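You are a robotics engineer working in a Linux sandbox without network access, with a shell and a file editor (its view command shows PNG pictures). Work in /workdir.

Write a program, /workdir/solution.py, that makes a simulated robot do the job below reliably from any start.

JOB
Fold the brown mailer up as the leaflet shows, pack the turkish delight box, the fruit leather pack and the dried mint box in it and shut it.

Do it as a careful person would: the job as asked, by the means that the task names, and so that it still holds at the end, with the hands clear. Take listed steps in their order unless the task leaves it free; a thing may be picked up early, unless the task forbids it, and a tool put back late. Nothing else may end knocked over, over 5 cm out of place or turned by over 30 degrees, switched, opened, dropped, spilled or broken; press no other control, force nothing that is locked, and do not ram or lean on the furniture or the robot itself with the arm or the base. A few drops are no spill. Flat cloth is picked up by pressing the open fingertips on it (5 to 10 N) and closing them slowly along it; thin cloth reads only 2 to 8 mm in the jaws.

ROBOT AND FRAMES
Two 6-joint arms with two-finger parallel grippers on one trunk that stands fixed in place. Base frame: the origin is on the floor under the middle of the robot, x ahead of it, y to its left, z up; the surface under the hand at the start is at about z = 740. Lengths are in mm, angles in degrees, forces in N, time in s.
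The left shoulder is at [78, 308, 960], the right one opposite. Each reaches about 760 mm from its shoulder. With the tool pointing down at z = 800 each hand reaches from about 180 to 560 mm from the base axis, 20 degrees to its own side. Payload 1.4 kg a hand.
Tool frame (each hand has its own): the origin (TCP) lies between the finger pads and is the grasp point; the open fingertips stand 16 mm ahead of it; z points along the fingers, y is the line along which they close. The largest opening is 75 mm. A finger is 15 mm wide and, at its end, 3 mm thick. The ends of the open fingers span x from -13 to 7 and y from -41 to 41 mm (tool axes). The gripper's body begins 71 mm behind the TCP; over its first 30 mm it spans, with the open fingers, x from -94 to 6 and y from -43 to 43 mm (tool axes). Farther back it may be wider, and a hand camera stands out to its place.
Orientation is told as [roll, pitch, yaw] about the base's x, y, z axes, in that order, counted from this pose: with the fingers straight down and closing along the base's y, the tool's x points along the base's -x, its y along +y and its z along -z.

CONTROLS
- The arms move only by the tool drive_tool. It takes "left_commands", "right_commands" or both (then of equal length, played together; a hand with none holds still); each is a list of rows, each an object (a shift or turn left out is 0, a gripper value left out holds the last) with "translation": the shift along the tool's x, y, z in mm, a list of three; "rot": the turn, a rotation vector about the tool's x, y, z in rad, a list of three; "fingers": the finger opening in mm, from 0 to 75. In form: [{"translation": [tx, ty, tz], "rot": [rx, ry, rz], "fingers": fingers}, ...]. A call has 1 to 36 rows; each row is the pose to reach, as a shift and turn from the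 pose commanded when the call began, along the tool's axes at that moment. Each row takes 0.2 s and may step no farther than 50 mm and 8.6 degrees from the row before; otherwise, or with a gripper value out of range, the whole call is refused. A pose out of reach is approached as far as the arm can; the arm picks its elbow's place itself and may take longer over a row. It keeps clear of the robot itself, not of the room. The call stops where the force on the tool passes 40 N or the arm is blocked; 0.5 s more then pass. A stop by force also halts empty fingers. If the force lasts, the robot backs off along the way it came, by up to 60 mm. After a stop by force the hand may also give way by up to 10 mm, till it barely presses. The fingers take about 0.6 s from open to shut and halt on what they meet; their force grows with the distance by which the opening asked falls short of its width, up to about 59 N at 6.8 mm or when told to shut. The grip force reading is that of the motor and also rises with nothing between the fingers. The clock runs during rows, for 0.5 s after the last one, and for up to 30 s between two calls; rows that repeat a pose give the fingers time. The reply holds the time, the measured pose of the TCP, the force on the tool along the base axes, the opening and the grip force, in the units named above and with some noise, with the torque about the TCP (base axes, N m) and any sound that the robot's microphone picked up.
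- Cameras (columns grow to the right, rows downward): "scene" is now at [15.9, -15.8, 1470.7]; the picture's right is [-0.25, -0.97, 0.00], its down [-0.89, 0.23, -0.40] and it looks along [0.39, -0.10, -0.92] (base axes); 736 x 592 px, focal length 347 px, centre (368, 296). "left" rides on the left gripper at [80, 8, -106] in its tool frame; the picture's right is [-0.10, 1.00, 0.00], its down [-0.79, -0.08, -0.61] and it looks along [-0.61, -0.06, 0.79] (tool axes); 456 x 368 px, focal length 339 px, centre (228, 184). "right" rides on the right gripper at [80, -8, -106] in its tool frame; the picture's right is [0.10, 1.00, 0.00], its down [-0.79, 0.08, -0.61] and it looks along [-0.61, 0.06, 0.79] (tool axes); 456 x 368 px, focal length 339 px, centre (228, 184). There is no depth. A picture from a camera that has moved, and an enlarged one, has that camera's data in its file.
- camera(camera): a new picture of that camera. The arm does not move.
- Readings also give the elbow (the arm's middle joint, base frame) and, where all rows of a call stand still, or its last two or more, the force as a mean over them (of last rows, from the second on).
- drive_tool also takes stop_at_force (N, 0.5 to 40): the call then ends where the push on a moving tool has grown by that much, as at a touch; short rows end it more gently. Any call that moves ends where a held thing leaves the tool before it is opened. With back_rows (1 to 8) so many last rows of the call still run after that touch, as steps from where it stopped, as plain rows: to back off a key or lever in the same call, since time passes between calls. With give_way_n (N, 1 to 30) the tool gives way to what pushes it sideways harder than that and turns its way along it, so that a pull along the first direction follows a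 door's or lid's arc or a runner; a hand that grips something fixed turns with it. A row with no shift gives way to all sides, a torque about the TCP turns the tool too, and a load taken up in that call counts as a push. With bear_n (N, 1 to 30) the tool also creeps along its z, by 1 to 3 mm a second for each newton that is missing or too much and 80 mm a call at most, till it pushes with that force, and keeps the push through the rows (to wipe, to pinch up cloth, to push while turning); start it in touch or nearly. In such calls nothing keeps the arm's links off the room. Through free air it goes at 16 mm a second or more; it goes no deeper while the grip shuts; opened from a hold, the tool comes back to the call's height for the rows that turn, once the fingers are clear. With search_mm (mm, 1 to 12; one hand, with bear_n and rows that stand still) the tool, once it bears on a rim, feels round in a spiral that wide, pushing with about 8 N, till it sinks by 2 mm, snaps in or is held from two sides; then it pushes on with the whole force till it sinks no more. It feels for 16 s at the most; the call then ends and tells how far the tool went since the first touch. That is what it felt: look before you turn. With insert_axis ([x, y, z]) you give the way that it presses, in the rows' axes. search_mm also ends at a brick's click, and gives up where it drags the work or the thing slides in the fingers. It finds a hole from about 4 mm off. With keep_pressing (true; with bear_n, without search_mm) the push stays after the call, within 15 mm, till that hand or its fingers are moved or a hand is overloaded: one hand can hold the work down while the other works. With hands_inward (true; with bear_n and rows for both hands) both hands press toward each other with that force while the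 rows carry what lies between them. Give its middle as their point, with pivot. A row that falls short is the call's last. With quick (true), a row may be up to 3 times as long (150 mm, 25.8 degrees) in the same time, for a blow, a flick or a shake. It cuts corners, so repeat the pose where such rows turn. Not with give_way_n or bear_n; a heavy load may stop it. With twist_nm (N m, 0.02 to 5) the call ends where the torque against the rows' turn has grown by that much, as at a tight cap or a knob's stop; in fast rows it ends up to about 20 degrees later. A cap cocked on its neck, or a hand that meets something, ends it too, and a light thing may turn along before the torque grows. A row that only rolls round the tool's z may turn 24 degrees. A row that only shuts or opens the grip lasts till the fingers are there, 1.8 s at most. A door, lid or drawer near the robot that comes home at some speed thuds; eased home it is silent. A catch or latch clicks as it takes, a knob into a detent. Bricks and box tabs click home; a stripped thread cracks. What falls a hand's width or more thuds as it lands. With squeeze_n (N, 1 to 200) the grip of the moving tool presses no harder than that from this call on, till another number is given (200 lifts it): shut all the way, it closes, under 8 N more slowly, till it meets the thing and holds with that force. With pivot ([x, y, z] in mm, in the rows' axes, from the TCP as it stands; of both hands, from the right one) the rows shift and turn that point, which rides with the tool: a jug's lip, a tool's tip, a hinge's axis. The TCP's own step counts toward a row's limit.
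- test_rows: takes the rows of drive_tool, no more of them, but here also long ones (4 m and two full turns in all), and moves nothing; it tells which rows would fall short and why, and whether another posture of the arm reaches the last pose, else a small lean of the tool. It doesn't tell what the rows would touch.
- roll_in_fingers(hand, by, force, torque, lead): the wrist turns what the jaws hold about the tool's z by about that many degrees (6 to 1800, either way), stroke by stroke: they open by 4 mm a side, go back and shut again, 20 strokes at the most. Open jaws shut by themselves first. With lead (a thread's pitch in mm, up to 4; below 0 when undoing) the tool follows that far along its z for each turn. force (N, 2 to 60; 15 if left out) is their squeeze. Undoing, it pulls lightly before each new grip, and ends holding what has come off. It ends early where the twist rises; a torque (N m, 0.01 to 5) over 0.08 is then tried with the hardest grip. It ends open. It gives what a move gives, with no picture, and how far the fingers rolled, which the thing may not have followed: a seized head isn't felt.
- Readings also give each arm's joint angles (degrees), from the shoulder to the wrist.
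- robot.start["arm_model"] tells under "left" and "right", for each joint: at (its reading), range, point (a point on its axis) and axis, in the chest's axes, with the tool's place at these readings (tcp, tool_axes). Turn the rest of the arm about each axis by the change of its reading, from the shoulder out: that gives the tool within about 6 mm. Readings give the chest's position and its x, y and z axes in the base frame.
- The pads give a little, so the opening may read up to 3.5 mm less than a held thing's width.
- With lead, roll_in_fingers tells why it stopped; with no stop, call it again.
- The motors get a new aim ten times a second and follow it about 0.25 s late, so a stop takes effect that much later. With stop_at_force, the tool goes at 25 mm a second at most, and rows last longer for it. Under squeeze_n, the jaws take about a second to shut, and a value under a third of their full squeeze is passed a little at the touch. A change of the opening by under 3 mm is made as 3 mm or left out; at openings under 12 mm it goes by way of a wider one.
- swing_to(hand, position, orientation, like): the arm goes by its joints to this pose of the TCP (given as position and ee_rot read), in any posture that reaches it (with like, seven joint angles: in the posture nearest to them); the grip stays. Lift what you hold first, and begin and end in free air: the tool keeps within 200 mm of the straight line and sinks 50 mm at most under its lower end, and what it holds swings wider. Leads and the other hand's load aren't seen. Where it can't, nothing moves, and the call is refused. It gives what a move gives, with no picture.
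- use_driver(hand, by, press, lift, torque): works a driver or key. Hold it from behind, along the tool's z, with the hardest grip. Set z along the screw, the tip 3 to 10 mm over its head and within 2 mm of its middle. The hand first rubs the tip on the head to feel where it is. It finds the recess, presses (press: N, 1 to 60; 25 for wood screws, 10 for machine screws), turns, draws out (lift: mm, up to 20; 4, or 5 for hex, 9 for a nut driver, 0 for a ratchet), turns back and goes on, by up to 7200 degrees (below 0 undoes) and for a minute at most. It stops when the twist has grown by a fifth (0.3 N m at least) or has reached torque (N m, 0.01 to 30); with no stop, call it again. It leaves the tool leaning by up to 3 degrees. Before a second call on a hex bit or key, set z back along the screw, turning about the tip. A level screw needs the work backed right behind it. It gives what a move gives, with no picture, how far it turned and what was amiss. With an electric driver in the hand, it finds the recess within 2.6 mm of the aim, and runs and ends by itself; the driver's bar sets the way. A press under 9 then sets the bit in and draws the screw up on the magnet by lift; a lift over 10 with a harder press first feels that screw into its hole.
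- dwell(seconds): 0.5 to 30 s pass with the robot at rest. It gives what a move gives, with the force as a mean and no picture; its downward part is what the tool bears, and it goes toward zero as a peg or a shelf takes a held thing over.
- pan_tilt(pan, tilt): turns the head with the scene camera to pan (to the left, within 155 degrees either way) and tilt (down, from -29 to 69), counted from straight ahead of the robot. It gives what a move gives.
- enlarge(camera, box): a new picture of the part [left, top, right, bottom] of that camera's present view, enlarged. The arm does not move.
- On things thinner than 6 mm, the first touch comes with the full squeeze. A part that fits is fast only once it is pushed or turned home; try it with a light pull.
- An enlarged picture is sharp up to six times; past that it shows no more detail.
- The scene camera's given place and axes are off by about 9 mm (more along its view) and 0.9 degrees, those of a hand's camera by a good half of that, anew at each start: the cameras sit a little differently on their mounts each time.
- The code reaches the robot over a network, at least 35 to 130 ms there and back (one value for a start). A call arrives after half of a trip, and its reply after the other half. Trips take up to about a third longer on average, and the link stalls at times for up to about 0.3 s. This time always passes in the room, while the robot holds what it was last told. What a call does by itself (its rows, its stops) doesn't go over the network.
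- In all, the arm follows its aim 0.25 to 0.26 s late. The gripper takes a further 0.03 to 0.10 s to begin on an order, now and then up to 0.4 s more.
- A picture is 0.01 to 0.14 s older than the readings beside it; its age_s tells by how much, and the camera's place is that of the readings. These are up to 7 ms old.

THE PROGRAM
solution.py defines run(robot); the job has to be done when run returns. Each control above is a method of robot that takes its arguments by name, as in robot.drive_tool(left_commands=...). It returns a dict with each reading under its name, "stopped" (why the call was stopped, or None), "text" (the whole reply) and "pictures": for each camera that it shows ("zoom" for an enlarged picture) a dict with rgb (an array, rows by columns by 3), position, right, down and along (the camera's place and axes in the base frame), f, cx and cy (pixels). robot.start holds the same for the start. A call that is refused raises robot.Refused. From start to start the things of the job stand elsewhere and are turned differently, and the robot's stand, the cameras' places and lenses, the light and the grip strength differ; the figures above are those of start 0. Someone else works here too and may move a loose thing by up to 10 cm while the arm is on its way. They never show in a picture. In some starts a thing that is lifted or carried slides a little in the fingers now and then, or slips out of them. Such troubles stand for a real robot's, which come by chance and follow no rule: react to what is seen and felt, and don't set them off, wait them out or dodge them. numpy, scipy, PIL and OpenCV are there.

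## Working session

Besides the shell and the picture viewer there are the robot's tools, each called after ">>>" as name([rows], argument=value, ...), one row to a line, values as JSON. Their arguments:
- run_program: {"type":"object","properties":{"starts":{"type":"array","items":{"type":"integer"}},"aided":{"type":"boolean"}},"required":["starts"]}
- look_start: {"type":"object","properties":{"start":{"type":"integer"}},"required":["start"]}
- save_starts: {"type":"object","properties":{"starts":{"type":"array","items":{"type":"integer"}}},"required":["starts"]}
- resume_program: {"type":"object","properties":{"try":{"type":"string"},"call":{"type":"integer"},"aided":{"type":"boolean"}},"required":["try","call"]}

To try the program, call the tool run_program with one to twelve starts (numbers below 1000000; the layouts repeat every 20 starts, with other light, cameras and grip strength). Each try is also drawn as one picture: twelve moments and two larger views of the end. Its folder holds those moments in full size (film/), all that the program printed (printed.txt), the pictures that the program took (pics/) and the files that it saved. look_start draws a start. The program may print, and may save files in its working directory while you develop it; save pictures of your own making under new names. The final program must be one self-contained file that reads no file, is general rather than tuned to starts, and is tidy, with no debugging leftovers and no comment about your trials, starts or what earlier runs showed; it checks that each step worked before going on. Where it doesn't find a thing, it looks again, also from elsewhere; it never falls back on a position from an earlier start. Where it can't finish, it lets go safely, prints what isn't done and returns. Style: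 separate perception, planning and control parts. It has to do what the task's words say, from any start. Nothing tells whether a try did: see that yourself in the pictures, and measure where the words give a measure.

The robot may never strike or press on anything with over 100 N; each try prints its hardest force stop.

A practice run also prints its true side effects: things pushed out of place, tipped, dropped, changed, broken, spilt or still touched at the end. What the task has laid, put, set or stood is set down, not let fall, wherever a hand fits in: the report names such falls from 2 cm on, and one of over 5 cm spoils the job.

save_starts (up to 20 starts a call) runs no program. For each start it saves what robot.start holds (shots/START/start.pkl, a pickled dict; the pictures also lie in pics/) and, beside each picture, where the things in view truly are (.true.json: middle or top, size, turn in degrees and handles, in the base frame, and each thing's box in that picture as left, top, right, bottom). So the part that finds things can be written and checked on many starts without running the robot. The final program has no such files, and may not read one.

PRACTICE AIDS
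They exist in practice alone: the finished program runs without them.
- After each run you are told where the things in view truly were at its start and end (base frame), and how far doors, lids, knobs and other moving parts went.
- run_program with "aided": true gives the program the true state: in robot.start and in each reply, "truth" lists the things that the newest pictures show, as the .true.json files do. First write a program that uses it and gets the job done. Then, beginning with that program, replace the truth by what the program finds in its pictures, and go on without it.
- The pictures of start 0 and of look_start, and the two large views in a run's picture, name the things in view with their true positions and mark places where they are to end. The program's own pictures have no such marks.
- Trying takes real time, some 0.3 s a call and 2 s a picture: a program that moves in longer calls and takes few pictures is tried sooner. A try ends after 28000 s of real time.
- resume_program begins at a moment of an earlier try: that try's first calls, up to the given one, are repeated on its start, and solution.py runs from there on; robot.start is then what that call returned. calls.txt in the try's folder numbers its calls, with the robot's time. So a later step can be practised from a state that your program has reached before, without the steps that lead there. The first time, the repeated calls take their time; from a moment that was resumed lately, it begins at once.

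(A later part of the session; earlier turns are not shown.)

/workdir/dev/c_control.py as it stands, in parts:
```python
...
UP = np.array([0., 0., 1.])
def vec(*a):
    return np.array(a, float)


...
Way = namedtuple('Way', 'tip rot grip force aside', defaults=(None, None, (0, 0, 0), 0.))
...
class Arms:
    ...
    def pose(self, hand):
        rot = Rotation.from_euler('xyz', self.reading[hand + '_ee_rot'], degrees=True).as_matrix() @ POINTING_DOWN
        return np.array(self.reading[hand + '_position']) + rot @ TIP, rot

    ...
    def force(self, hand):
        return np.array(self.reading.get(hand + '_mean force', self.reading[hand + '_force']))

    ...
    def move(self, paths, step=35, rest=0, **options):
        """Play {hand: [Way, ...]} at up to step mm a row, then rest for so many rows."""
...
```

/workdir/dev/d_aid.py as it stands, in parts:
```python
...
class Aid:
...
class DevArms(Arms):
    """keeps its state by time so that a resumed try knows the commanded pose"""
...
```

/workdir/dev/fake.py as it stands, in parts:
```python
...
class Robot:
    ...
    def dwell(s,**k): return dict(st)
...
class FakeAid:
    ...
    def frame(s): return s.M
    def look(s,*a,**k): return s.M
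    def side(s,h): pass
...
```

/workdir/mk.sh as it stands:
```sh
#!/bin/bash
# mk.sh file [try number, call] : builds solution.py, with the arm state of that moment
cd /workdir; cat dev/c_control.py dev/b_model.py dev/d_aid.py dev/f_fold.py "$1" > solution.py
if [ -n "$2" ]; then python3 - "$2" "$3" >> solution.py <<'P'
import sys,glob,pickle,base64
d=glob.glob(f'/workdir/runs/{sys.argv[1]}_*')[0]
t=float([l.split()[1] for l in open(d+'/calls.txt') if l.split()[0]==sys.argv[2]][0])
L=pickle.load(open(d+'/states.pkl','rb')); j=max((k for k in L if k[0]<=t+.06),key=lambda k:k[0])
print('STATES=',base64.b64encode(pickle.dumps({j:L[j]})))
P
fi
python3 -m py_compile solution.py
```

>>> resume_program(try="049_start7", call=273, aided=true)

```text
start 7: the program ran to its end; ended at 497 s after 20 calls; force stops 0; side effects: parcel left back ear is still touched; parcel right side is still touched; parcel right inner is still touched; parcel right roll is still touched; picture: runs/051_start7/film.png
truly, at the start (base frame, mm): brown mailer middle [322.0, -32.0, 741.0], turned -76.0 degrees; turkish delight box middle [512.0, 265.0, 751.0], turned 23.0 degrees; brown mailer inside top [326.0, -31.0, 743.0], turned -76.0 degrees; fruit leather pack middle [563.0, 176.0, 749.0], turned 8.0 degrees; dried mint box middle [366.0, 329.0, 749.0], turned 113.0 degrees; brown mailer right outer wall middle [352.0, -155.0, 741.0], turned to -0.0 degrees (shut 90.0, open 0.0); brown mailer front wall middle [236.0, -53.0, 741.0], turned to 0.0 degrees (shut 90.0, open 0.0); brown mailer back wall middle [409.0, -11.0, 741.0], turned to -0.0 degrees (shut 90.0, open 0.0); brown mailer right front ear middle [265.0, -165.0, 741.0], turned to -0.0 degrees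 (shut 90.0, open 0.0); brown mailer right back ear middle [435.0, -123.0, 741.0], turned to 0.0 degrees (shut 90.0, open 0.0); brown mailer right wall top middle [361.0, -189.0, 741.0], turned to 0.0 degrees (shut 90.0, open 0.0); brown mailer right inner wall middle [369.0, -224.0, 741.0], turned to 0.0 degrees (shut 90.0, open 0.0); brown mailer left outer wall middle [293.0, 90.0, 741.0], turned to -0.0 degrees (shut 90.0, open 0.0); brown mailer left inner wall middle [276.0, 159.0, 741.0], turned to 0.0 degrees (shut 90.0, open 0.0); brown mailer left front ear middle [210.0, 59.0, 741.0], turned to -0.0 degrees (shut 90.0, open 0.0); brown mailer left back ear middle [380.0, 100.0, 741.0], turned to 0.0 degrees (shut 90.0, open 0.0)
truly, at the end (base frame, mm): brown mailer middle [354.0, 5.0, 741.0], turned -82.0 degrees; turkish delight box middle [511.0, 266.0, 751.0], turned 23.0 degrees; brown mailer inside top [358.0, 6.0, 743.0], turned -82.0 degrees; fruit leather pack middle [568.0, 221.0, 749.0], turned 1.0 degrees; dried mint box middle [366.0, 329.0, 749.0], turned 113.0 degrees; brown mailer right inner wall middle [365.0, -78.0, 777.0], turned to 102.8 degrees (shut 90.0, open 0.0); brown mailer right outer wall middle [367.0, -87.0, 774.0], turned to 89.5 degrees (shut 90.0, open 0.0); brown mailer left back ear middle [376.0, 101.0, 775.0], turned to 86.2 degrees (shut 90.0, open 0.0); brown mailer right wall top middle [366.0, -84.0, 808.0], turned to 71.6 degrees (shut 90.0, open 0.0); brown mailer right front ear middle [333.0, -89.0, 774.0], turned to 89.5 degrees (shut 90.0, open 0.0); brown mailer left front ear middle [308.0, 93.0, 774.0], turned to 82.4 degrees (shut 90.0, open 0.0); brown mailer left outer wall middle [337.0, 130.0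, 742.0], turned to 0.2 degrees (shut 90.0, open 0.0); brown mailer left wall top middle [332.0, 166.0, 742.0], turned to 3.1 degrees (shut 90.0, open 0.0); brown mailer left lid wing middle [407.0, 119.0, 861.0], turned to 1.3 degrees (shut 90.0, open 0.0); brown mailer left inner wall middle [329.0, 189.0, 767.0], turned to 48.2 degrees (shut 90.0, open 0.0); brown mailer back wall middle [413.0, 13.0, 774.0], turned to 84.5 degrees (shut 90.0, open 0.0)
truly, parts that move: brown mailer right outer wall turns from 90 (shut) to 0 (open) degrees: -0 at the start, -0 to 90.4 on the way, 89.5 at the end; brown mailer front wall turns from 90 (shut) to 0 (open) degrees: 0 at the start, 0 to 0 on the way, 0 at the end; brown mailer back wall turns from 90 (shut) to 0 (open) degrees: -0 at the start, -0 to 84.7 on the way, 84.5 at the end; brown mailer right front ear turns from 90 (shut) to 0 (open) degrees: -0 at the start, -0 to 90 on the way, 89.5 at the end; brown mailer right back ear turns from 90 (shut) to 0 (open) degrees: 0 at the start, 0 to 0 on the way, 0 at the end; brown mailer right wall top turns from 90 (shut) to 0 (open) degrees: 0 at the start, 0 to 74.2 on the way, 71.6 at the end; brown mailer right inner wall turns from 90 (shut) to 0 (open) degrees: 0 at the start, 0 to 138.2 on the way, 102.8 at the end; brown mailer left outer wall turns from 90 (shut) to 0 (open) degrees: -0 at the start, -0 to 0.2 on the way, 0.2 at the end
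state 471.1 471.2 0.3
[(0, 20)] B=85 lbe=87 lfe=82 liw=48 llw=1 lwt=3 rfe=90 riw=121 row=90 rwt=59 | [354.0, 6.0, 742.0] -83.0 0 | r:[87.8 26.7 22.9] e[-1.6 -0.9  1.2] w8.4 F[ -1.1   3.1 -24.6]
   palm [ 88.4 -43.6  74.4] [-3.  -1.7 24.6] 40.5
[(16, 20)] B=85 lbe=86 lfe=82 liw=48 llw=1 lwt=3 rfe=89 riw=99 row=89 rwt=74 | [354.0, 5.0, 741.0] -82.0 0 | r:[85.3 26.1 22.5] e[-0.1 -0.1  0.8] w16.5 F[ -1.    1.4 -24. ]
   palm [ 85.7 -43.5  73.2] [-3.8 -2.1 25.4] 0.8
[(16, 26)] B=85 lbe=86 lfe=82 liw=48 llw=1 lwt=3 rfe=89 riw=98 row=89 rwt=74 | [354.0, 5.0, 741.0] -82.0 0 | r:[88.1 22.  17.3] e[ 2.7 -4.2 -4.4] w16.7 F[ -0.8   0.8 -28.1]
   palm [ 88.  -46.5  69.4] [-1.7 -1.2 27. ] 2.6
[(16, 31)] B=85 lbe=86 lfe=82 liw=48 llw=1 lwt=3 rfe=89 riw=98 row=89 rwt=74 | [354.0, 5.0, 741.0] -82.0 0 | r:[88.1 20.8 15.6] e[ 2.7 -5.4 -6.1] w16.7 F[ -0.5   0.7 -32.2]
   palm [ 87.8 -47.2  68.3] [-1.3 -1.6 31.2] 2.5
[(16, 35)] B=85 lbe=86 lfe=82 liw=48 llw=1 lwt=3 rfe=89 riw=98 row=89 rwt=74 | [354.0, 5.0, 741.0] -82.0 0 | r:[88.1 20.2 14.8] e[ 2.7 -6.  -7. ] w16.7 F[ -0.3   0.4 -35.8]
   palm [ 87.8 -47.8  67.6] [-1.2 -0.9 33.2] 2.9
[(12, 35)] B=84 lbe=86 lfe=82 liw=48 llw=1 lwt=3 rfe=90 riw=103 row=90 rwt=72 | [354.0, 5.0, 741.0] -82.0 0 | r:[89.6 20.7 14.9] e[ 2.2 -5.5 -6.8] w13.5 F[  0.5  -0.9 -33.6]
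   palm [ 90.3 -47.2  67.8] [-1.   2.1 36.2] 14.9
```

```bash
cd /workdir; tail -20 runs/051_start7/calls.txt | head -8; cat > dev/x.py <<'E'
def run(robot):
    A=DevArms(robot); D=Aid(robot,A); M=D.frame(); h='right'; s=1; PALM=vec(6,0,-87)
    def L(t): D.look(t,hands=[h]); print('   palm',M.inv(A.tip(h)+A.pose(h)[1]@PALM),A.force(h),A.reading['right_gripper_force'])
    tip,rot=A.goal[h][:2]; y=M.axes[:,0]
    for g,f in ((0,20),(0,30)):
        try: A.move({h:[Way(tip+y*3,rot,g,-f*UP,PALM)]},step=10,rest=3); robot.dwell(seconds=1)
        except Failure: pass
        L((g,f))
    D.side(h)
    tip,rot=A.pose(h); A.move({h:[Way(tip,rot,0),Way(tip+5*UP,rot,30)]},step=15); D.look('open',hands=[h]); D.side(h)
E
./mk.sh dev/x.py 051 280
```

```text
274 472.6 s drive_tool
275 475.2 s dwell
276 475.3 s camera
277 475.4 s enlarge
278 476.8 s drive_tool
279 479.4 s dwell
280 479.5 s enlarge
281 481.3 s drive_tool
```

>>> resume_program(try="051_start7", call=280, aided=true)

```text
start 7: the program ran to its end; ended at 490 s after 11 calls; force stops 0; side effects: parcel left back ear is still touched; parcel right inner is still touched; parcel right roll is still touched; picture: runs/052_start7/film.png
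truly, at the start (base frame, mm): brown mailer middle [322.0, -32.0, 741.0], turned -76.0 degrees; turkish delight box middle [512.0, 265.0, 751.0], turned 23.0 degrees; brown mailer inside top [326.0, -31.0, 743.0], turned -76.0 degrees; fruit leather pack middle [563.0, 176.0, 749.0], turned 8.0 degrees; dried mint box middle [366.0, 329.0, 749.0], turned 113.0 degrees; brown mailer right outer wall middle [352.0, -155.0, 741.0], turned to -0.0 degrees (shut 90.0, open 0.0); brown mailer front wall middle [236.0, -53.0, 741.0], turned to 0.0 degrees (shut 90.0, open 0.0); brown mailer back wall middle [409.0, -11.0, 741.0], turned to -0.0 degrees (shut 90.0, open 0.0); brown mailer right front ear middle [265.0, -165.0, 741.0], turned to -0.0 degrees (shut 90.0, open 0.0); brown mailer right back ear middle [435.0, -123.0, 741.0], turned to 0.0 degrees (shut 90.0, open 0.0); brown mailer right wall top middle [361.0, -189.0, 741.0], turned to 0.0 degrees (shut 90.0, open 0.0); brown mailer right inner wall middle [369.0, -224.0, 741.0], turned to 0.0 degrees (shut 90.0, open 0.0); brown mailer left outer wall middle [293.0, 90.0, 741.0], turned to -0.0 degrees (shut 90.0, open 0.0); brown mailer left inner wall middle [276.0, 159.0, 741.0], turned to 0.0 degrees (shut 90.0, open 0.0); brown mailer left front ear middle [210.0, 59.0, 741.0], turned to -0.0 degrees (shut 90.0, open 0.0); brown mailer left back ear middle [380.0, 100.0, 741.0], turned to 0.0 degrees (shut 90.0, open 0.0)
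truly, at the end (base frame, mm): brown mailer middle [354.0, 5.0, 742.0], turned -82.0 degrees; turkish delight box middle [511.0, 266.0, 751.0], turned 23.0 degrees; brown mailer inside top [358.0, 6.0, 743.0], turned -82.0 degrees; fruit leather pack middle [568.0, 221.0, 749.0], turned 1.0 degrees; dried mint box middle [366.0, 329.0, 749.0], turned 113.0 degrees; brown mailer right outer wall middle [367.0, -88.0, 774.0], turned to 89.0 degrees (shut 90.0, open 0.0); brown mailer right inner wall middle [365.0, -73.0, 780.0], turned to 106.2 degrees (shut 90.0, open 0.0); brown mailer left back ear middle [377.0, 100.0, 775.0], turned to 86.3 degrees (shut 90.0, open 0.0); brown mailer right wall top middle [367.0, -86.0, 809.0], turned to 56.7 degrees (shut 90.0, open 0.0); brown mailer right front ear middle [333.0, -89.0, 774.0], turned to 89.4 degrees (shut 90.0, open 0.0); brown mailer left front ear middle [309.0, 93.0, 774.0], turned to 82.4 degrees (shut 90.0, open 0.0); brown mailer left outer wall middle [338.0, 130.0, 742.0], turned to 0.2 degrees (shut 90.0, open 0.0); brown mailer left wall top middle [333.0, 166.0, 742.0], turned to 3.1 degrees (shut 90.0, open 0.0); brown mailer left lid wing middle [408.0, 119.0, 861.0], turned to 1.3 degrees (shut 90.0, open 0.0); brown mailer left inner wall middle [330.0, 189.0, 767.0], turned to 48.2 degrees (shut 90.0, open 0.0); brown mailer back wall middle [414.0, 13.0, 774.0], turned to 84.5 degrees (shut 90.0, open 0.0)
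truly, parts that move: brown mailer right outer wall turns from 90 (shut) to 0 (open) degrees: -0 at the start, -0 to 90.4 on the way, 89 at the end; brown mailer front wall turns from 90 (shut) to 0 (open) degrees: 0 at the start, 0 to 0 on the way, 0 at the end; brown mailer back wall turns from 90 (shut) to 0 (open) degrees: -0 at the start, -0 to 84.7 on the way, 84.5 at the end; brown mailer right front ear turns from 90 (shut) to 0 (open) degrees: -0 at the start, -0 to 89.9 on the way, 89.4 at the end; brown mailer right back ear turns from 90 (shut) to 0 (open) degrees: 0 at the start, 0 to 0 on the way, 0 at the end; brown mailer right wall top turns from 90 (shut) to 0 (open) degrees: 0 at the start, 0 to 73.8 on the way, 56.7 at the end; brown mailer right inner wall turns from 90 (shut) to 0 (open) degrees: 0 at the start, 0 to 121.7 on the way, 106.2 at the end; brown mailer left outer wall turns from 90 (shut) to 0 (open) degrees: -0 at the start, -0 to 0.2 on the way, 0.2 at the end
state 476.8 479.5 0.2
[(0, 20)] B=85 lbe=86 lfe=82 liw=48 llw=1 lwt=3 rfe=90 riw=111 row=90 rwt=69 | [354.0, 6.0, 742.0] -82.0 0 | r:[90.3 25.3 22.1] e[ 0.9 -0.8  0.3] w8.4 F[ -0.9   1.4 -23.5]
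   palm [ 88.2 -45.3  73.1] [-2.1 -0.4 21.9] 54.9
[(0, 30)] B=85 lbe=86 lfe=82 liw=48 llw=1 lwt=3 rfe=90 riw=111 row=90 rwt=69 | [354.0, 6.0, 742.0] -82.0 0 | r:[92.  21.8 16.5] e[ 2.6 -4.3 -5.2] w8.4 F[ -0.3  -0.3 -31.1]
   palm [ 89.5 -48.   68.5] [ 0.   1.8 26.6] 55.1
[open] B=84 lbe=86 lfe=82 liw=48 llw=1 lwt=3 rfe=89 riw=106 row=89 rwt=57 | [354.0, 5.0, 741.0] -82.0 0 | r:[85.  27.6 27.1] e[-6.   5.7  5.6] w30.0 F[ 1.2 -1.9  1.8]
```

```bash
cd /workdir; ls; ls dev; cat mk.sh
```

```text
__pycache__
dev
mk.sh
pics
runs
shots
solution.py
start0
tmp
z.sh
b_model.py
c_control.py
d_aid.py
e1.py
e2.py
e3.py
e4.py
f_fold.py
fake.py
geo.py
io.py
kin.py
lib0.py
mont.py
rect.py
shape.py
x.py
#!/bin/bash
# mk.sh file [try number, call] : builds solution.py, with the arm state of that moment
cd /workdir; cat dev/c_control.py dev/b_model.py dev/d_aid.py dev/f_fold.py "$1" > solution.py
if [ -n "$2" ]; then python3 - "$2" "$3" >> solution.py <<'P'
import sys,glob,pickle,base64
d=glob.glob(f'/workdir/runs/{sys.argv[1]}_*')[0]
t=float([l.split()[1] for l in open(d+'/calls.txt') if l.split()[0]==sys.argv[2]][0])
L=pickle.load(open(d+'/states.pkl','rb')); j=max((k for k in L if k[0]<=t+.06),key=lambda k:k[0])
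print('STATES=',base64.b64encode(pickle.dumps({j:L[j]})))
P
fi
python3 -m py_compile solution.py
```

```bash
cd /workdir; cat dev/c_control.py; cat dev/b_model.py; cat dev/d_aid.py
```

```text
import numpy as np
from collections import namedtuple
from scipy.spatial.transform import Rotation

HANDS = ('left', 'right')
SIDE = {'left': -1, 'right': 1}
OTHER = {'left': 'right', 'right': 'left'}
UP = np.array([0., 0., 1.])


def vec(*a):
    return np.array(a, float)


def unit(a):
    a = np.asarray(a, float)
    return a / np.linalg.norm(a)


def turn(axis, deg):
    return Rotation.from_rotvec(unit(axis) * np.radians(deg)).as_matrix()


def rotvec(m):
    return Rotation.from_matrix(m).as_rotvec()


def sin(deg):
    return np.sin(np.radians(deg))


def cos(deg):
    return np.cos(np.radians(deg))


def tool_axes(along, camera_side):
    """Tool orientation from the way the fingers point and the side its camera is on."""
    z = unit(along)
    x = unit(np.asarray(camera_side, float) - np.dot(camera_side, z) * z)
    return np.column_stack([x, np.cross(z, x), z])


# ---------------------------------------------------------------- kinematics

UPPER_ARM, FOREARM, WRIST_LINK, ELBOW_BEND = 264.0, 252.2, 74.0, 13.76
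TIP = vec(0, 0, 16)                     # fingertips in the tool frame
WRIST = vec(-44.1, 0, -166.3)           # wrist centre in the tool frame
POINTING_DOWN = np.diag([-1., 1., -1.])
JOINT_RANGE = np.array([[-148, 173], [-88, 118], [24, 175], [-88, 88], [2, 178], [-118, 118]], float)
JOINT_STIFFNESS = vec(80, 80, 80, 11, 11, 11)          # N m / rad
JOINT_DEAD_BAND = vec(.3, .65, .45, .4, .4, .1)        # degrees lost to friction


def shoulder(hand):
    return vec(60, -300 * SIDE[hand], 960)


def inverse(hand, tip, rot):
    """Joint angles that put the fingertips at tip, or None out of reach."""
    s = SIDE[hand]
    wrist = tip + rot @ (WRIST - TIP) - shoulder(hand)
    swing = np.degrees(np.arctan2(wrist[1], wrist[0]))
    out, across = vec(cos(swing), sin(swing), 0), vec(-sin(swing), cos(swing), 0)
    z = rot[:, 2]
    link = unit(z - (z @ across) * across)
    joint = wrist - WRIST_LINK * link
    r, h = joint @ out - 20, joint[2]
    d = np.hypot(r, h)
    if d >= UPPER_ARM + FOREARM:
        return None
    lift = 90 - np.degrees(np.arctan2(h, r) + np.arccos((UPPER_ARM ** 2 + d * d - FOREARM ** 2) / (2 * UPPER_ARM * d)))
    elbow = 180 + ELBOW_BEND - np.degrees(np.arccos((UPPER_ARM ** 2 + FOREARM ** 2 - d * d) / (2 * UPPER_ARM * FOREARM)))
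    pitch = 180 - np.degrees(np.arctan2(link @ out, -link[2])) - lift - elbow
    yaw = 90 - s * np.degrees(np.arctan2(z @ across, z @ link))
    x0 = np.cross(across, link)
    roll = s * np.degrees(np.arctan2(rot[:, 0] @ np.cross(z, x0), rot[:, 0] @ x0))
    return vec(s * swing, lift, elbow, pitch, yaw, roll)


def _point(a):
    return vec(0, a, 0) if np.ndim(a) == 0 else a


def forward(hand, q, aside=0.):
    """Fingertip place, tool orientation and the Jacobian (m / rad) of a point so far aside along the closing line."""
    s = SIDE[hand]
    out, across = vec(cos(s * q[0]), sin(s * q[0]), 0), vec(-sin(s * q[0]), cos(s * q[0]), 0)

    def link(deg):
        return sin(deg) * out + cos(deg) * UP
    base = shoulder(hand)
    lift = base + 20 * out
    elbow = lift + UPPER_ARM * link(q[1])
    pitch = elbow + FOREARM * link(q[1] + q[2] - ELBOW_BEND)
    last = link(q[1] + q[2] + q[3])
    wrist = pitch + WRIST_LINK * last
    z = cos(s * (90 - q[4])) * last + sin(s * (90 - q[4])) * across
    x0 = np.cross(across, last)
    x = cos(s * q[5]) * x0 + sin(s * q[5]) * np.cross(z, x0)
    rot = np.column_stack([x, np.cross(z, x), z])
    tip = wrist - rot @ (WRIST - TIP)
    axes = [(base, s * UP), (lift, across), (elbow, across), (pitch, across), (wrist, s * x0), (wrist, s * z)]
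    return tip, rot, np.column_stack([np.cross(a, tip + rot @ _point(aside) - o) / 1000 for o, a in axes])


def joint_margin(hand, tip, rot):
    q = inverse(hand, tip, rot)
    return -90. if q is None else min((q - JOINT_RANGE[:, 0]).min(), (JOINT_RANGE[:, 1] - q).min())


def reachable(hand, tip, rot, margin=4):
    """The orientation, leaned outward as little as the arm needs to reach tip."""
    across = np.cross(tip - shoulder(hand), UP)
    for lean in np.arange(0, 60, .5):
        leaned = turn(across, lean) @ rot
        if joint_margin(hand, tip, leaned) >= margin:
            return leaned
    raise Failure('a place is out of reach of the %s hand: %s' % (hand, np.round(tip)))


# ------------------------------------------------------------------- control

class Failure(Exception):
    """A step that could not be done."""


Way = namedtuple('Way', 'tip rot grip force aside', defaults=(None, None, (0, 0, 0), 0.))
Way.__doc__ = 'Where the fingertips shall be, the tool orientation, the opening and the force to exert there.'


class Arms:
    """Moves the fingertips along paths, aiming off by what friction and the wanted force bend the soft joints."""

    def __init__(self, robot):
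        self.robot = robot
        self.reading = robot.start
        self.aim, self.goal, self.drift = {}, {}, {}
        for hand in HANDS:
            self.restart(hand)

    def restart(self, hand):
        self.aim[hand] = self.pose(hand)
        self.goal[hand] = Way(*self.pose(hand), self.goal[hand].grip if hand in self.goal else self.width(hand), np.zeros(3))
        self.drift[hand] = np.zeros(6)

    def pose(self, hand):
        rot = Rotation.from_euler('xyz', self.reading[hand + '_ee_rot'], degrees=True).as_matrix() @ POINTING_DOWN
        return np.array(self.reading[hand + '_position']) + rot @ TIP, rot

    def tip(self, hand):
        return self.pose(hand)[0]

    def width(self, hand):
        return float(np.clip(self.reading[hand + '_gripper_width'], 0, 75))

    def force(self, hand):
        return np.array(self.reading.get(hand + '_mean force', self.reading[hand + '_force']))

    def push(self, hand):
        """The force that the fingertips exert, reckoned from how far the joints are bent."""
        q = inverse(hand, *self.pose(hand))
        bent = inverse(hand, *self.aim[hand]) - q - self.drift[hand]
        noise = JOINT_STIFFNESS * np.radians(JOINT_DEAD_BAND + .1)
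        return np.linalg.lstsq(forward(hand, q, self.goal[hand].aside)[2].T / noise[:, None], JOINT_STIFFNESS * np.radians(bent) / noise, rcond=None)[0]

    def _steps(self, hand, path, step):
        steps, a = [], self.goal[hand]
        for b in path:
            b = Way(np.asarray(b.tip, float), a.rot if b.rot is None else b.rot,
                    a.grip if b.grip is None else b.grip, np.asarray(b.force, float), b.aside)
            spin = rotvec(a.rot.T @ b.rot)
            n = int(np.ceil(max(1, np.linalg.norm(b.tip - a.tip) / step, np.linalg.norm(b.force - a.force) / (1 + step / 6),
                                np.degrees(np.linalg.norm(spin)) / min(7, 2 + step / 3), abs(b.grip - a.grip) / 25)))
            for t in np.arange(1, n + 1) / n:
                steps.append(Way(a.tip + t * (b.tip - a.tip), a.rot @ Rotation.from_rotvec(t * spin).as_matrix(),
                                 a.grip + t * (b.grip - a.grip), a.force + t * (b.force - a.force), _point(a.aside) + t * (_point(b.aside) - _point(a.aside))))
            a = b
        return steps

    def _aims(self, hand, steps):
        last = self.goal[hand]
        before = inverse(hand, last.tip, reachable(hand, last.tip, last.rot, 0 if joint_margin(hand, last.tip, last.rot) < 0 else 4))
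        aims, drift, (tip0, rot0) = [], self.drift[hand], self.aim[hand]
        for way in steps:
            q = inverse(hand, way.tip, reachable(hand, way.tip, way.rot))
            drift = np.clip(drift + 3 * (q - before), -JOINT_DEAD_BAND, JOINT_DEAD_BAND)
            before = q
            bend = np.degrees(forward(hand, q, way.aside)[2].T @ way.force / JOINT_STIFFNESS)
            tip, rot, _ = forward(hand, np.clip(q + drift + bend, JOINT_RANGE[:, 0] - [0, 0, 6, 0, 0, 0], JOINT_RANGE[:, 1]))
            spin = rotvec(rot0.T @ rot)
            n = int(np.ceil(max(1, np.linalg.norm(tip - tip0) / 46, np.degrees(np.linalg.norm(spin)) / 8.3)))
            for t in np.arange(1, n + 1) / n:
                aims.append((tip0 + t * (tip - tip0), rot0 @ Rotation.from_rotvec(t * spin).as_matrix(), way, drift))
            tip0, rot0 = tip, rot
        return aims

    def move(self, paths, step=35, rest=0, **options):
        """Play {hand: [Way, ...]} at up to step mm a row, then rest for so many rows."""
        aims = {hand: self._aims(hand, self._steps(hand, path, step)) for hand, path in paths.items()}
        count = max(len(a) for a in aims.values()) + rest
        for first in range(0, count, 36):
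            rows, ends = {}, {}
            for hand, a in aims.items():
                tip0, rot0 = self.aim[hand]
                chunk = [a[min(i, len(a) - 1)] for i in range(first, min(first + 36, count))]
                rows[hand + '_commands'] = [
                    {'translation': (rot0.T @ (tip - rot @ TIP - tip0) + TIP).tolist(),
                     'rot': rotvec(rot0.T @ rot).tolist(), 'fingers': float(way.grip)} for tip, rot, way, _ in chunk]
                ends[hand] = chunk[-1]
            self.reading = self.robot.drive_tool(**rows, **options)
            for hand, (tip, rot, way, drift) in ends.items():
                self.aim[hand], self.goal[hand], self.drift[hand] = (tip, rot), way, drift
            self.after(ends)
        return self.reading

    def after(self, ends):
        text = self.reading['text']
        if self.reading['stopped'] or 'short' in text:
            print('!!!', self.reading['stopped'], [l for l in text.split('\n') if not l.startswith(('left_', 'right_', 'chest', 'head', 'time'))])
            for hand in ends:
                self.restart(hand)
            raise Failure('stopped')
        extra = [l for l in text.split('\n') if not l.startswith(('left', 'right', 'chest', 'head', 'time'))]
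        if extra: print('   >>', extra)


# -------------------------------------------------------------- the mailer

CARD = 3.0
Panel = namedtuple('Panel', 'parent hinge out outline')


def _both_sides(half):
    return half + [(-u, v) for u, v in half[::-1]]


def _panels():
    """The blank laid flat: u to the right, v toward the lid. Each panel turns up about its hinge."""
    ear = [(90, 120), (118, 117.6), (142.2, 103.8), (142.2, 63.5), (138.4, 59.6), (90, 59.5)]
    wing = [(81.7, 124.4), (90, 125.6), (99.6, 129.7), (110, 136.8), (118.7, 145.6), (127.5, 156.8), (137, 170.3),
            (137, 205), (81.7, 224.4)]
    table = {
        'base': (None, (0, 0), (0, 0), _both_sides([(93.4, -56.5), (93.4, 56.5)])),
        'front wall': ('base', (0, -56.5), (0, -1), _both_sides([(90, -56.5), (90, -121.5)])),
        'back wall': ('base', (0, 56.5), (0, 1), _both_sides([(90, 56.5), (90, 121.5)])),
        'lid': ('back wall', (0, 121.5), (0, 1), _both_sides([(81.7, 121.5), (81.7, 231.8)])),
        'tuck flap': ('lid', (0, 231.8), (0, 1), _both_sides([(77.2, 231.8), (77.2, 271), (71.5, 285), (57, 291)]))}
    for hand, s in SIDE.items():
        def side(name, parent, hinge, outline):
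            table[hand + name] = (parent, (s * hinge, 0), (s, 0), [(s * u, v) for u, v in outline])
        side(' front ear', 'front wall', 90, [(u, -v) for u, v in ear])
        side(' back ear', 'back wall', 90, ear)
        side(' lid wing', 'lid', 81.7, wing)
        side(' outer wall', 'base', 93.4, [(93.4, -58), (158.3, -58), (158.3, 58), (93.4, 58)])
        side(' wall top', hand + ' outer wall', 158.3, [(158.3, -56), (165.2, -56), (165.2, 56), (158.3, 56)])
        side(' inner wall', hand + ' wall top', 165.2, [(165.2, -54), (227.5, -50.7), (227.5, 50.7), (165.2, 54)])
    return {name: Panel(parent, vec(*hinge, 0), vec(*out, 0), np.array([(u, v, 0) for u, v in outline], float))
            for name, (parent, hinge, out, outline) in table.items()}


PANELS = _panels()


class Mailer:
    """Where the base lies and how far each crease is bent."""

    def __init__(self, origin, yaw, angles=None):
        self.origin, self.yaw, self.angles = np.asarray(origin, float), yaw, dict(angles or {})
        self.axes = turn(UP, yaw)

    def bent(self, angles):
        return Mailer(self.origin, self.yaw, {**self.angles, **angles})

    def angle(self, name):
        return self.angles.get(name, 0.)

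    def place(self, name):
        """Rotation and shift that take the flat panel, with z counted from its middle layer, to its present place."""
        panel = PANELS[name]
        if panel.parent is None:
            return self.axes, self.origin + CARD / 2 * UP
        rot, shift = self.place(panel.parent)
        fold = turn(np.cross(panel.out, UP), self.angle(name))
        return rot @ fold, shift + rot @ (panel.hinge - fold @ panel.hinge)

    def on(self, name, points):
        rot, shift = self.place(name)
        return np.asarray(points, float) @ rot.T + shift

    def at(self, u, v, z):
        return self.origin + self.axes @ vec(u, v, z)

    def local(self, point):
        return (np.asarray(point) - self.origin) @ self.axes

    def tool(self, along, camera_side):
        return self.axes @ tool_axes(along, camera_side)

    def way(self, point, rot=None, grip=None, force=(0, 0, 0), aside=0.):
        return Way(self.at(*point), rot, grip, self.axes @ vec(*force), aside)
import pickle
np.set_printoptions(precision=1, suppress=True, linewidth=200)
class Frame(Mailer):
    def __init__(s,x,y,yaw,angles=None):
        super().__init__((x,y,740),yaw,angles); s.R=s.axes; s.o=s.origin; s.P=s.at; s.inv=s.local
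SHORT={'front wall':'F','back wall':'B','lid':'lid','tuck flap':'tuck'}
class Aid:
    def __init__(s,robot,arms):
        s.robot=robot; s.arms=arms; s.T={}; s.cam=None; s.note(robot.start)
    def note(s,r):
        s.new={t['name']:t for t in r.get('truth',[])}; s.T.update(s.new)
        if 'scene' in r.get('pictures',{}): s.cam=r['pictures']['scene']
    def frame(s):
        if 'brown mailer' not in s.T: s.note(s.robot.camera(camera='scene'))
        t=s.T['brown mailer']; return Frame(t['centre'][0],t['centre'][1],t['yaw'],{n[13:]:t['now'] for n,t in s.T.items() if 'now' in t})
    def look(s,tag='',P=(0,20,50),half=120,hands=HANDS):
        if s.cam is None: s.note(s.robot.camera(camera='scene'))
        c=s.cam; M=s.frame(); d=M.P(*P)-c['position']; z=d@c['along']; x=c['cx']+c['f']*(d@c['right'])/z; y=c['cy']+c['f']*(d@c['down'])/z
        x=np.clip(x,half,736-half); y=np.clip(y,half*.8,592-half*.8)
        s.note(s.robot.enlarge(camera='scene',box=[int(x-half),int(y-half*.8),int(x+half),int(y+half*.8)])); M=s.frame()
        A={SHORT.get(n[13:],''.join(w[0] for w in n[13:].split())):round(t['now']) for n,t in sorted(s.new.items()) if 'now' in t and abs(t['now'])>0.6}
        m=s.T['brown mailer']
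        print(f"[{tag}]",' '.join(f'{k}={v}' for k,v in A.items()),'|',m['centre'],m['yaw'],m['tilt'],'|',*[f"{h[0]}:{M.inv(s.arms.tip(h))} e{M.R.T@(s.arms.tip(h)-s.arms.goal[h].tip)} w{s.arms.width(h)} F{M.R.T@s.arms.push(h)}" for h in hands])
        return M
    def side(s,h): s.robot.enlarge(camera=h,box=[100,100,380,324])
import base64
class DevArms(Arms):
    """keeps its state by time so that a resumed try knows the commanded pose"""
    def __init__(s,robot):
        super().__init__(robot); s.log={}
        t=robot.start['time_s']
        if t>0:
            k=(tuple(robot.start['left_position']),tuple(robot.start['right_position']))
            L=pickle.loads(base64.b64decode(STATES)); j=min(L,key=lambda j:abs(j[0]-t)+np.abs(np.array(j[1:])-k).sum())
            s.aim,g,s.drift,s.extra=L[j]; s.goal={h:Way(*w) for h,w in g.items()}; print('state',j[0],t,np.abs(np.array(j[1:])-k).max().round(2))
    extra=None
    def after(s,ends):
        r=s.reading
        s.log[(round(r['time_s'],1),tuple(r['left_position']),tuple(r['right_position']))]=(dict(s.aim),{h:tuple(w) for h,w in s.goal.items()},dict(s.drift),s.extra)
        pickle.dump(s.log,open('states.pkl','wb'))
        super().after(ends)
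```

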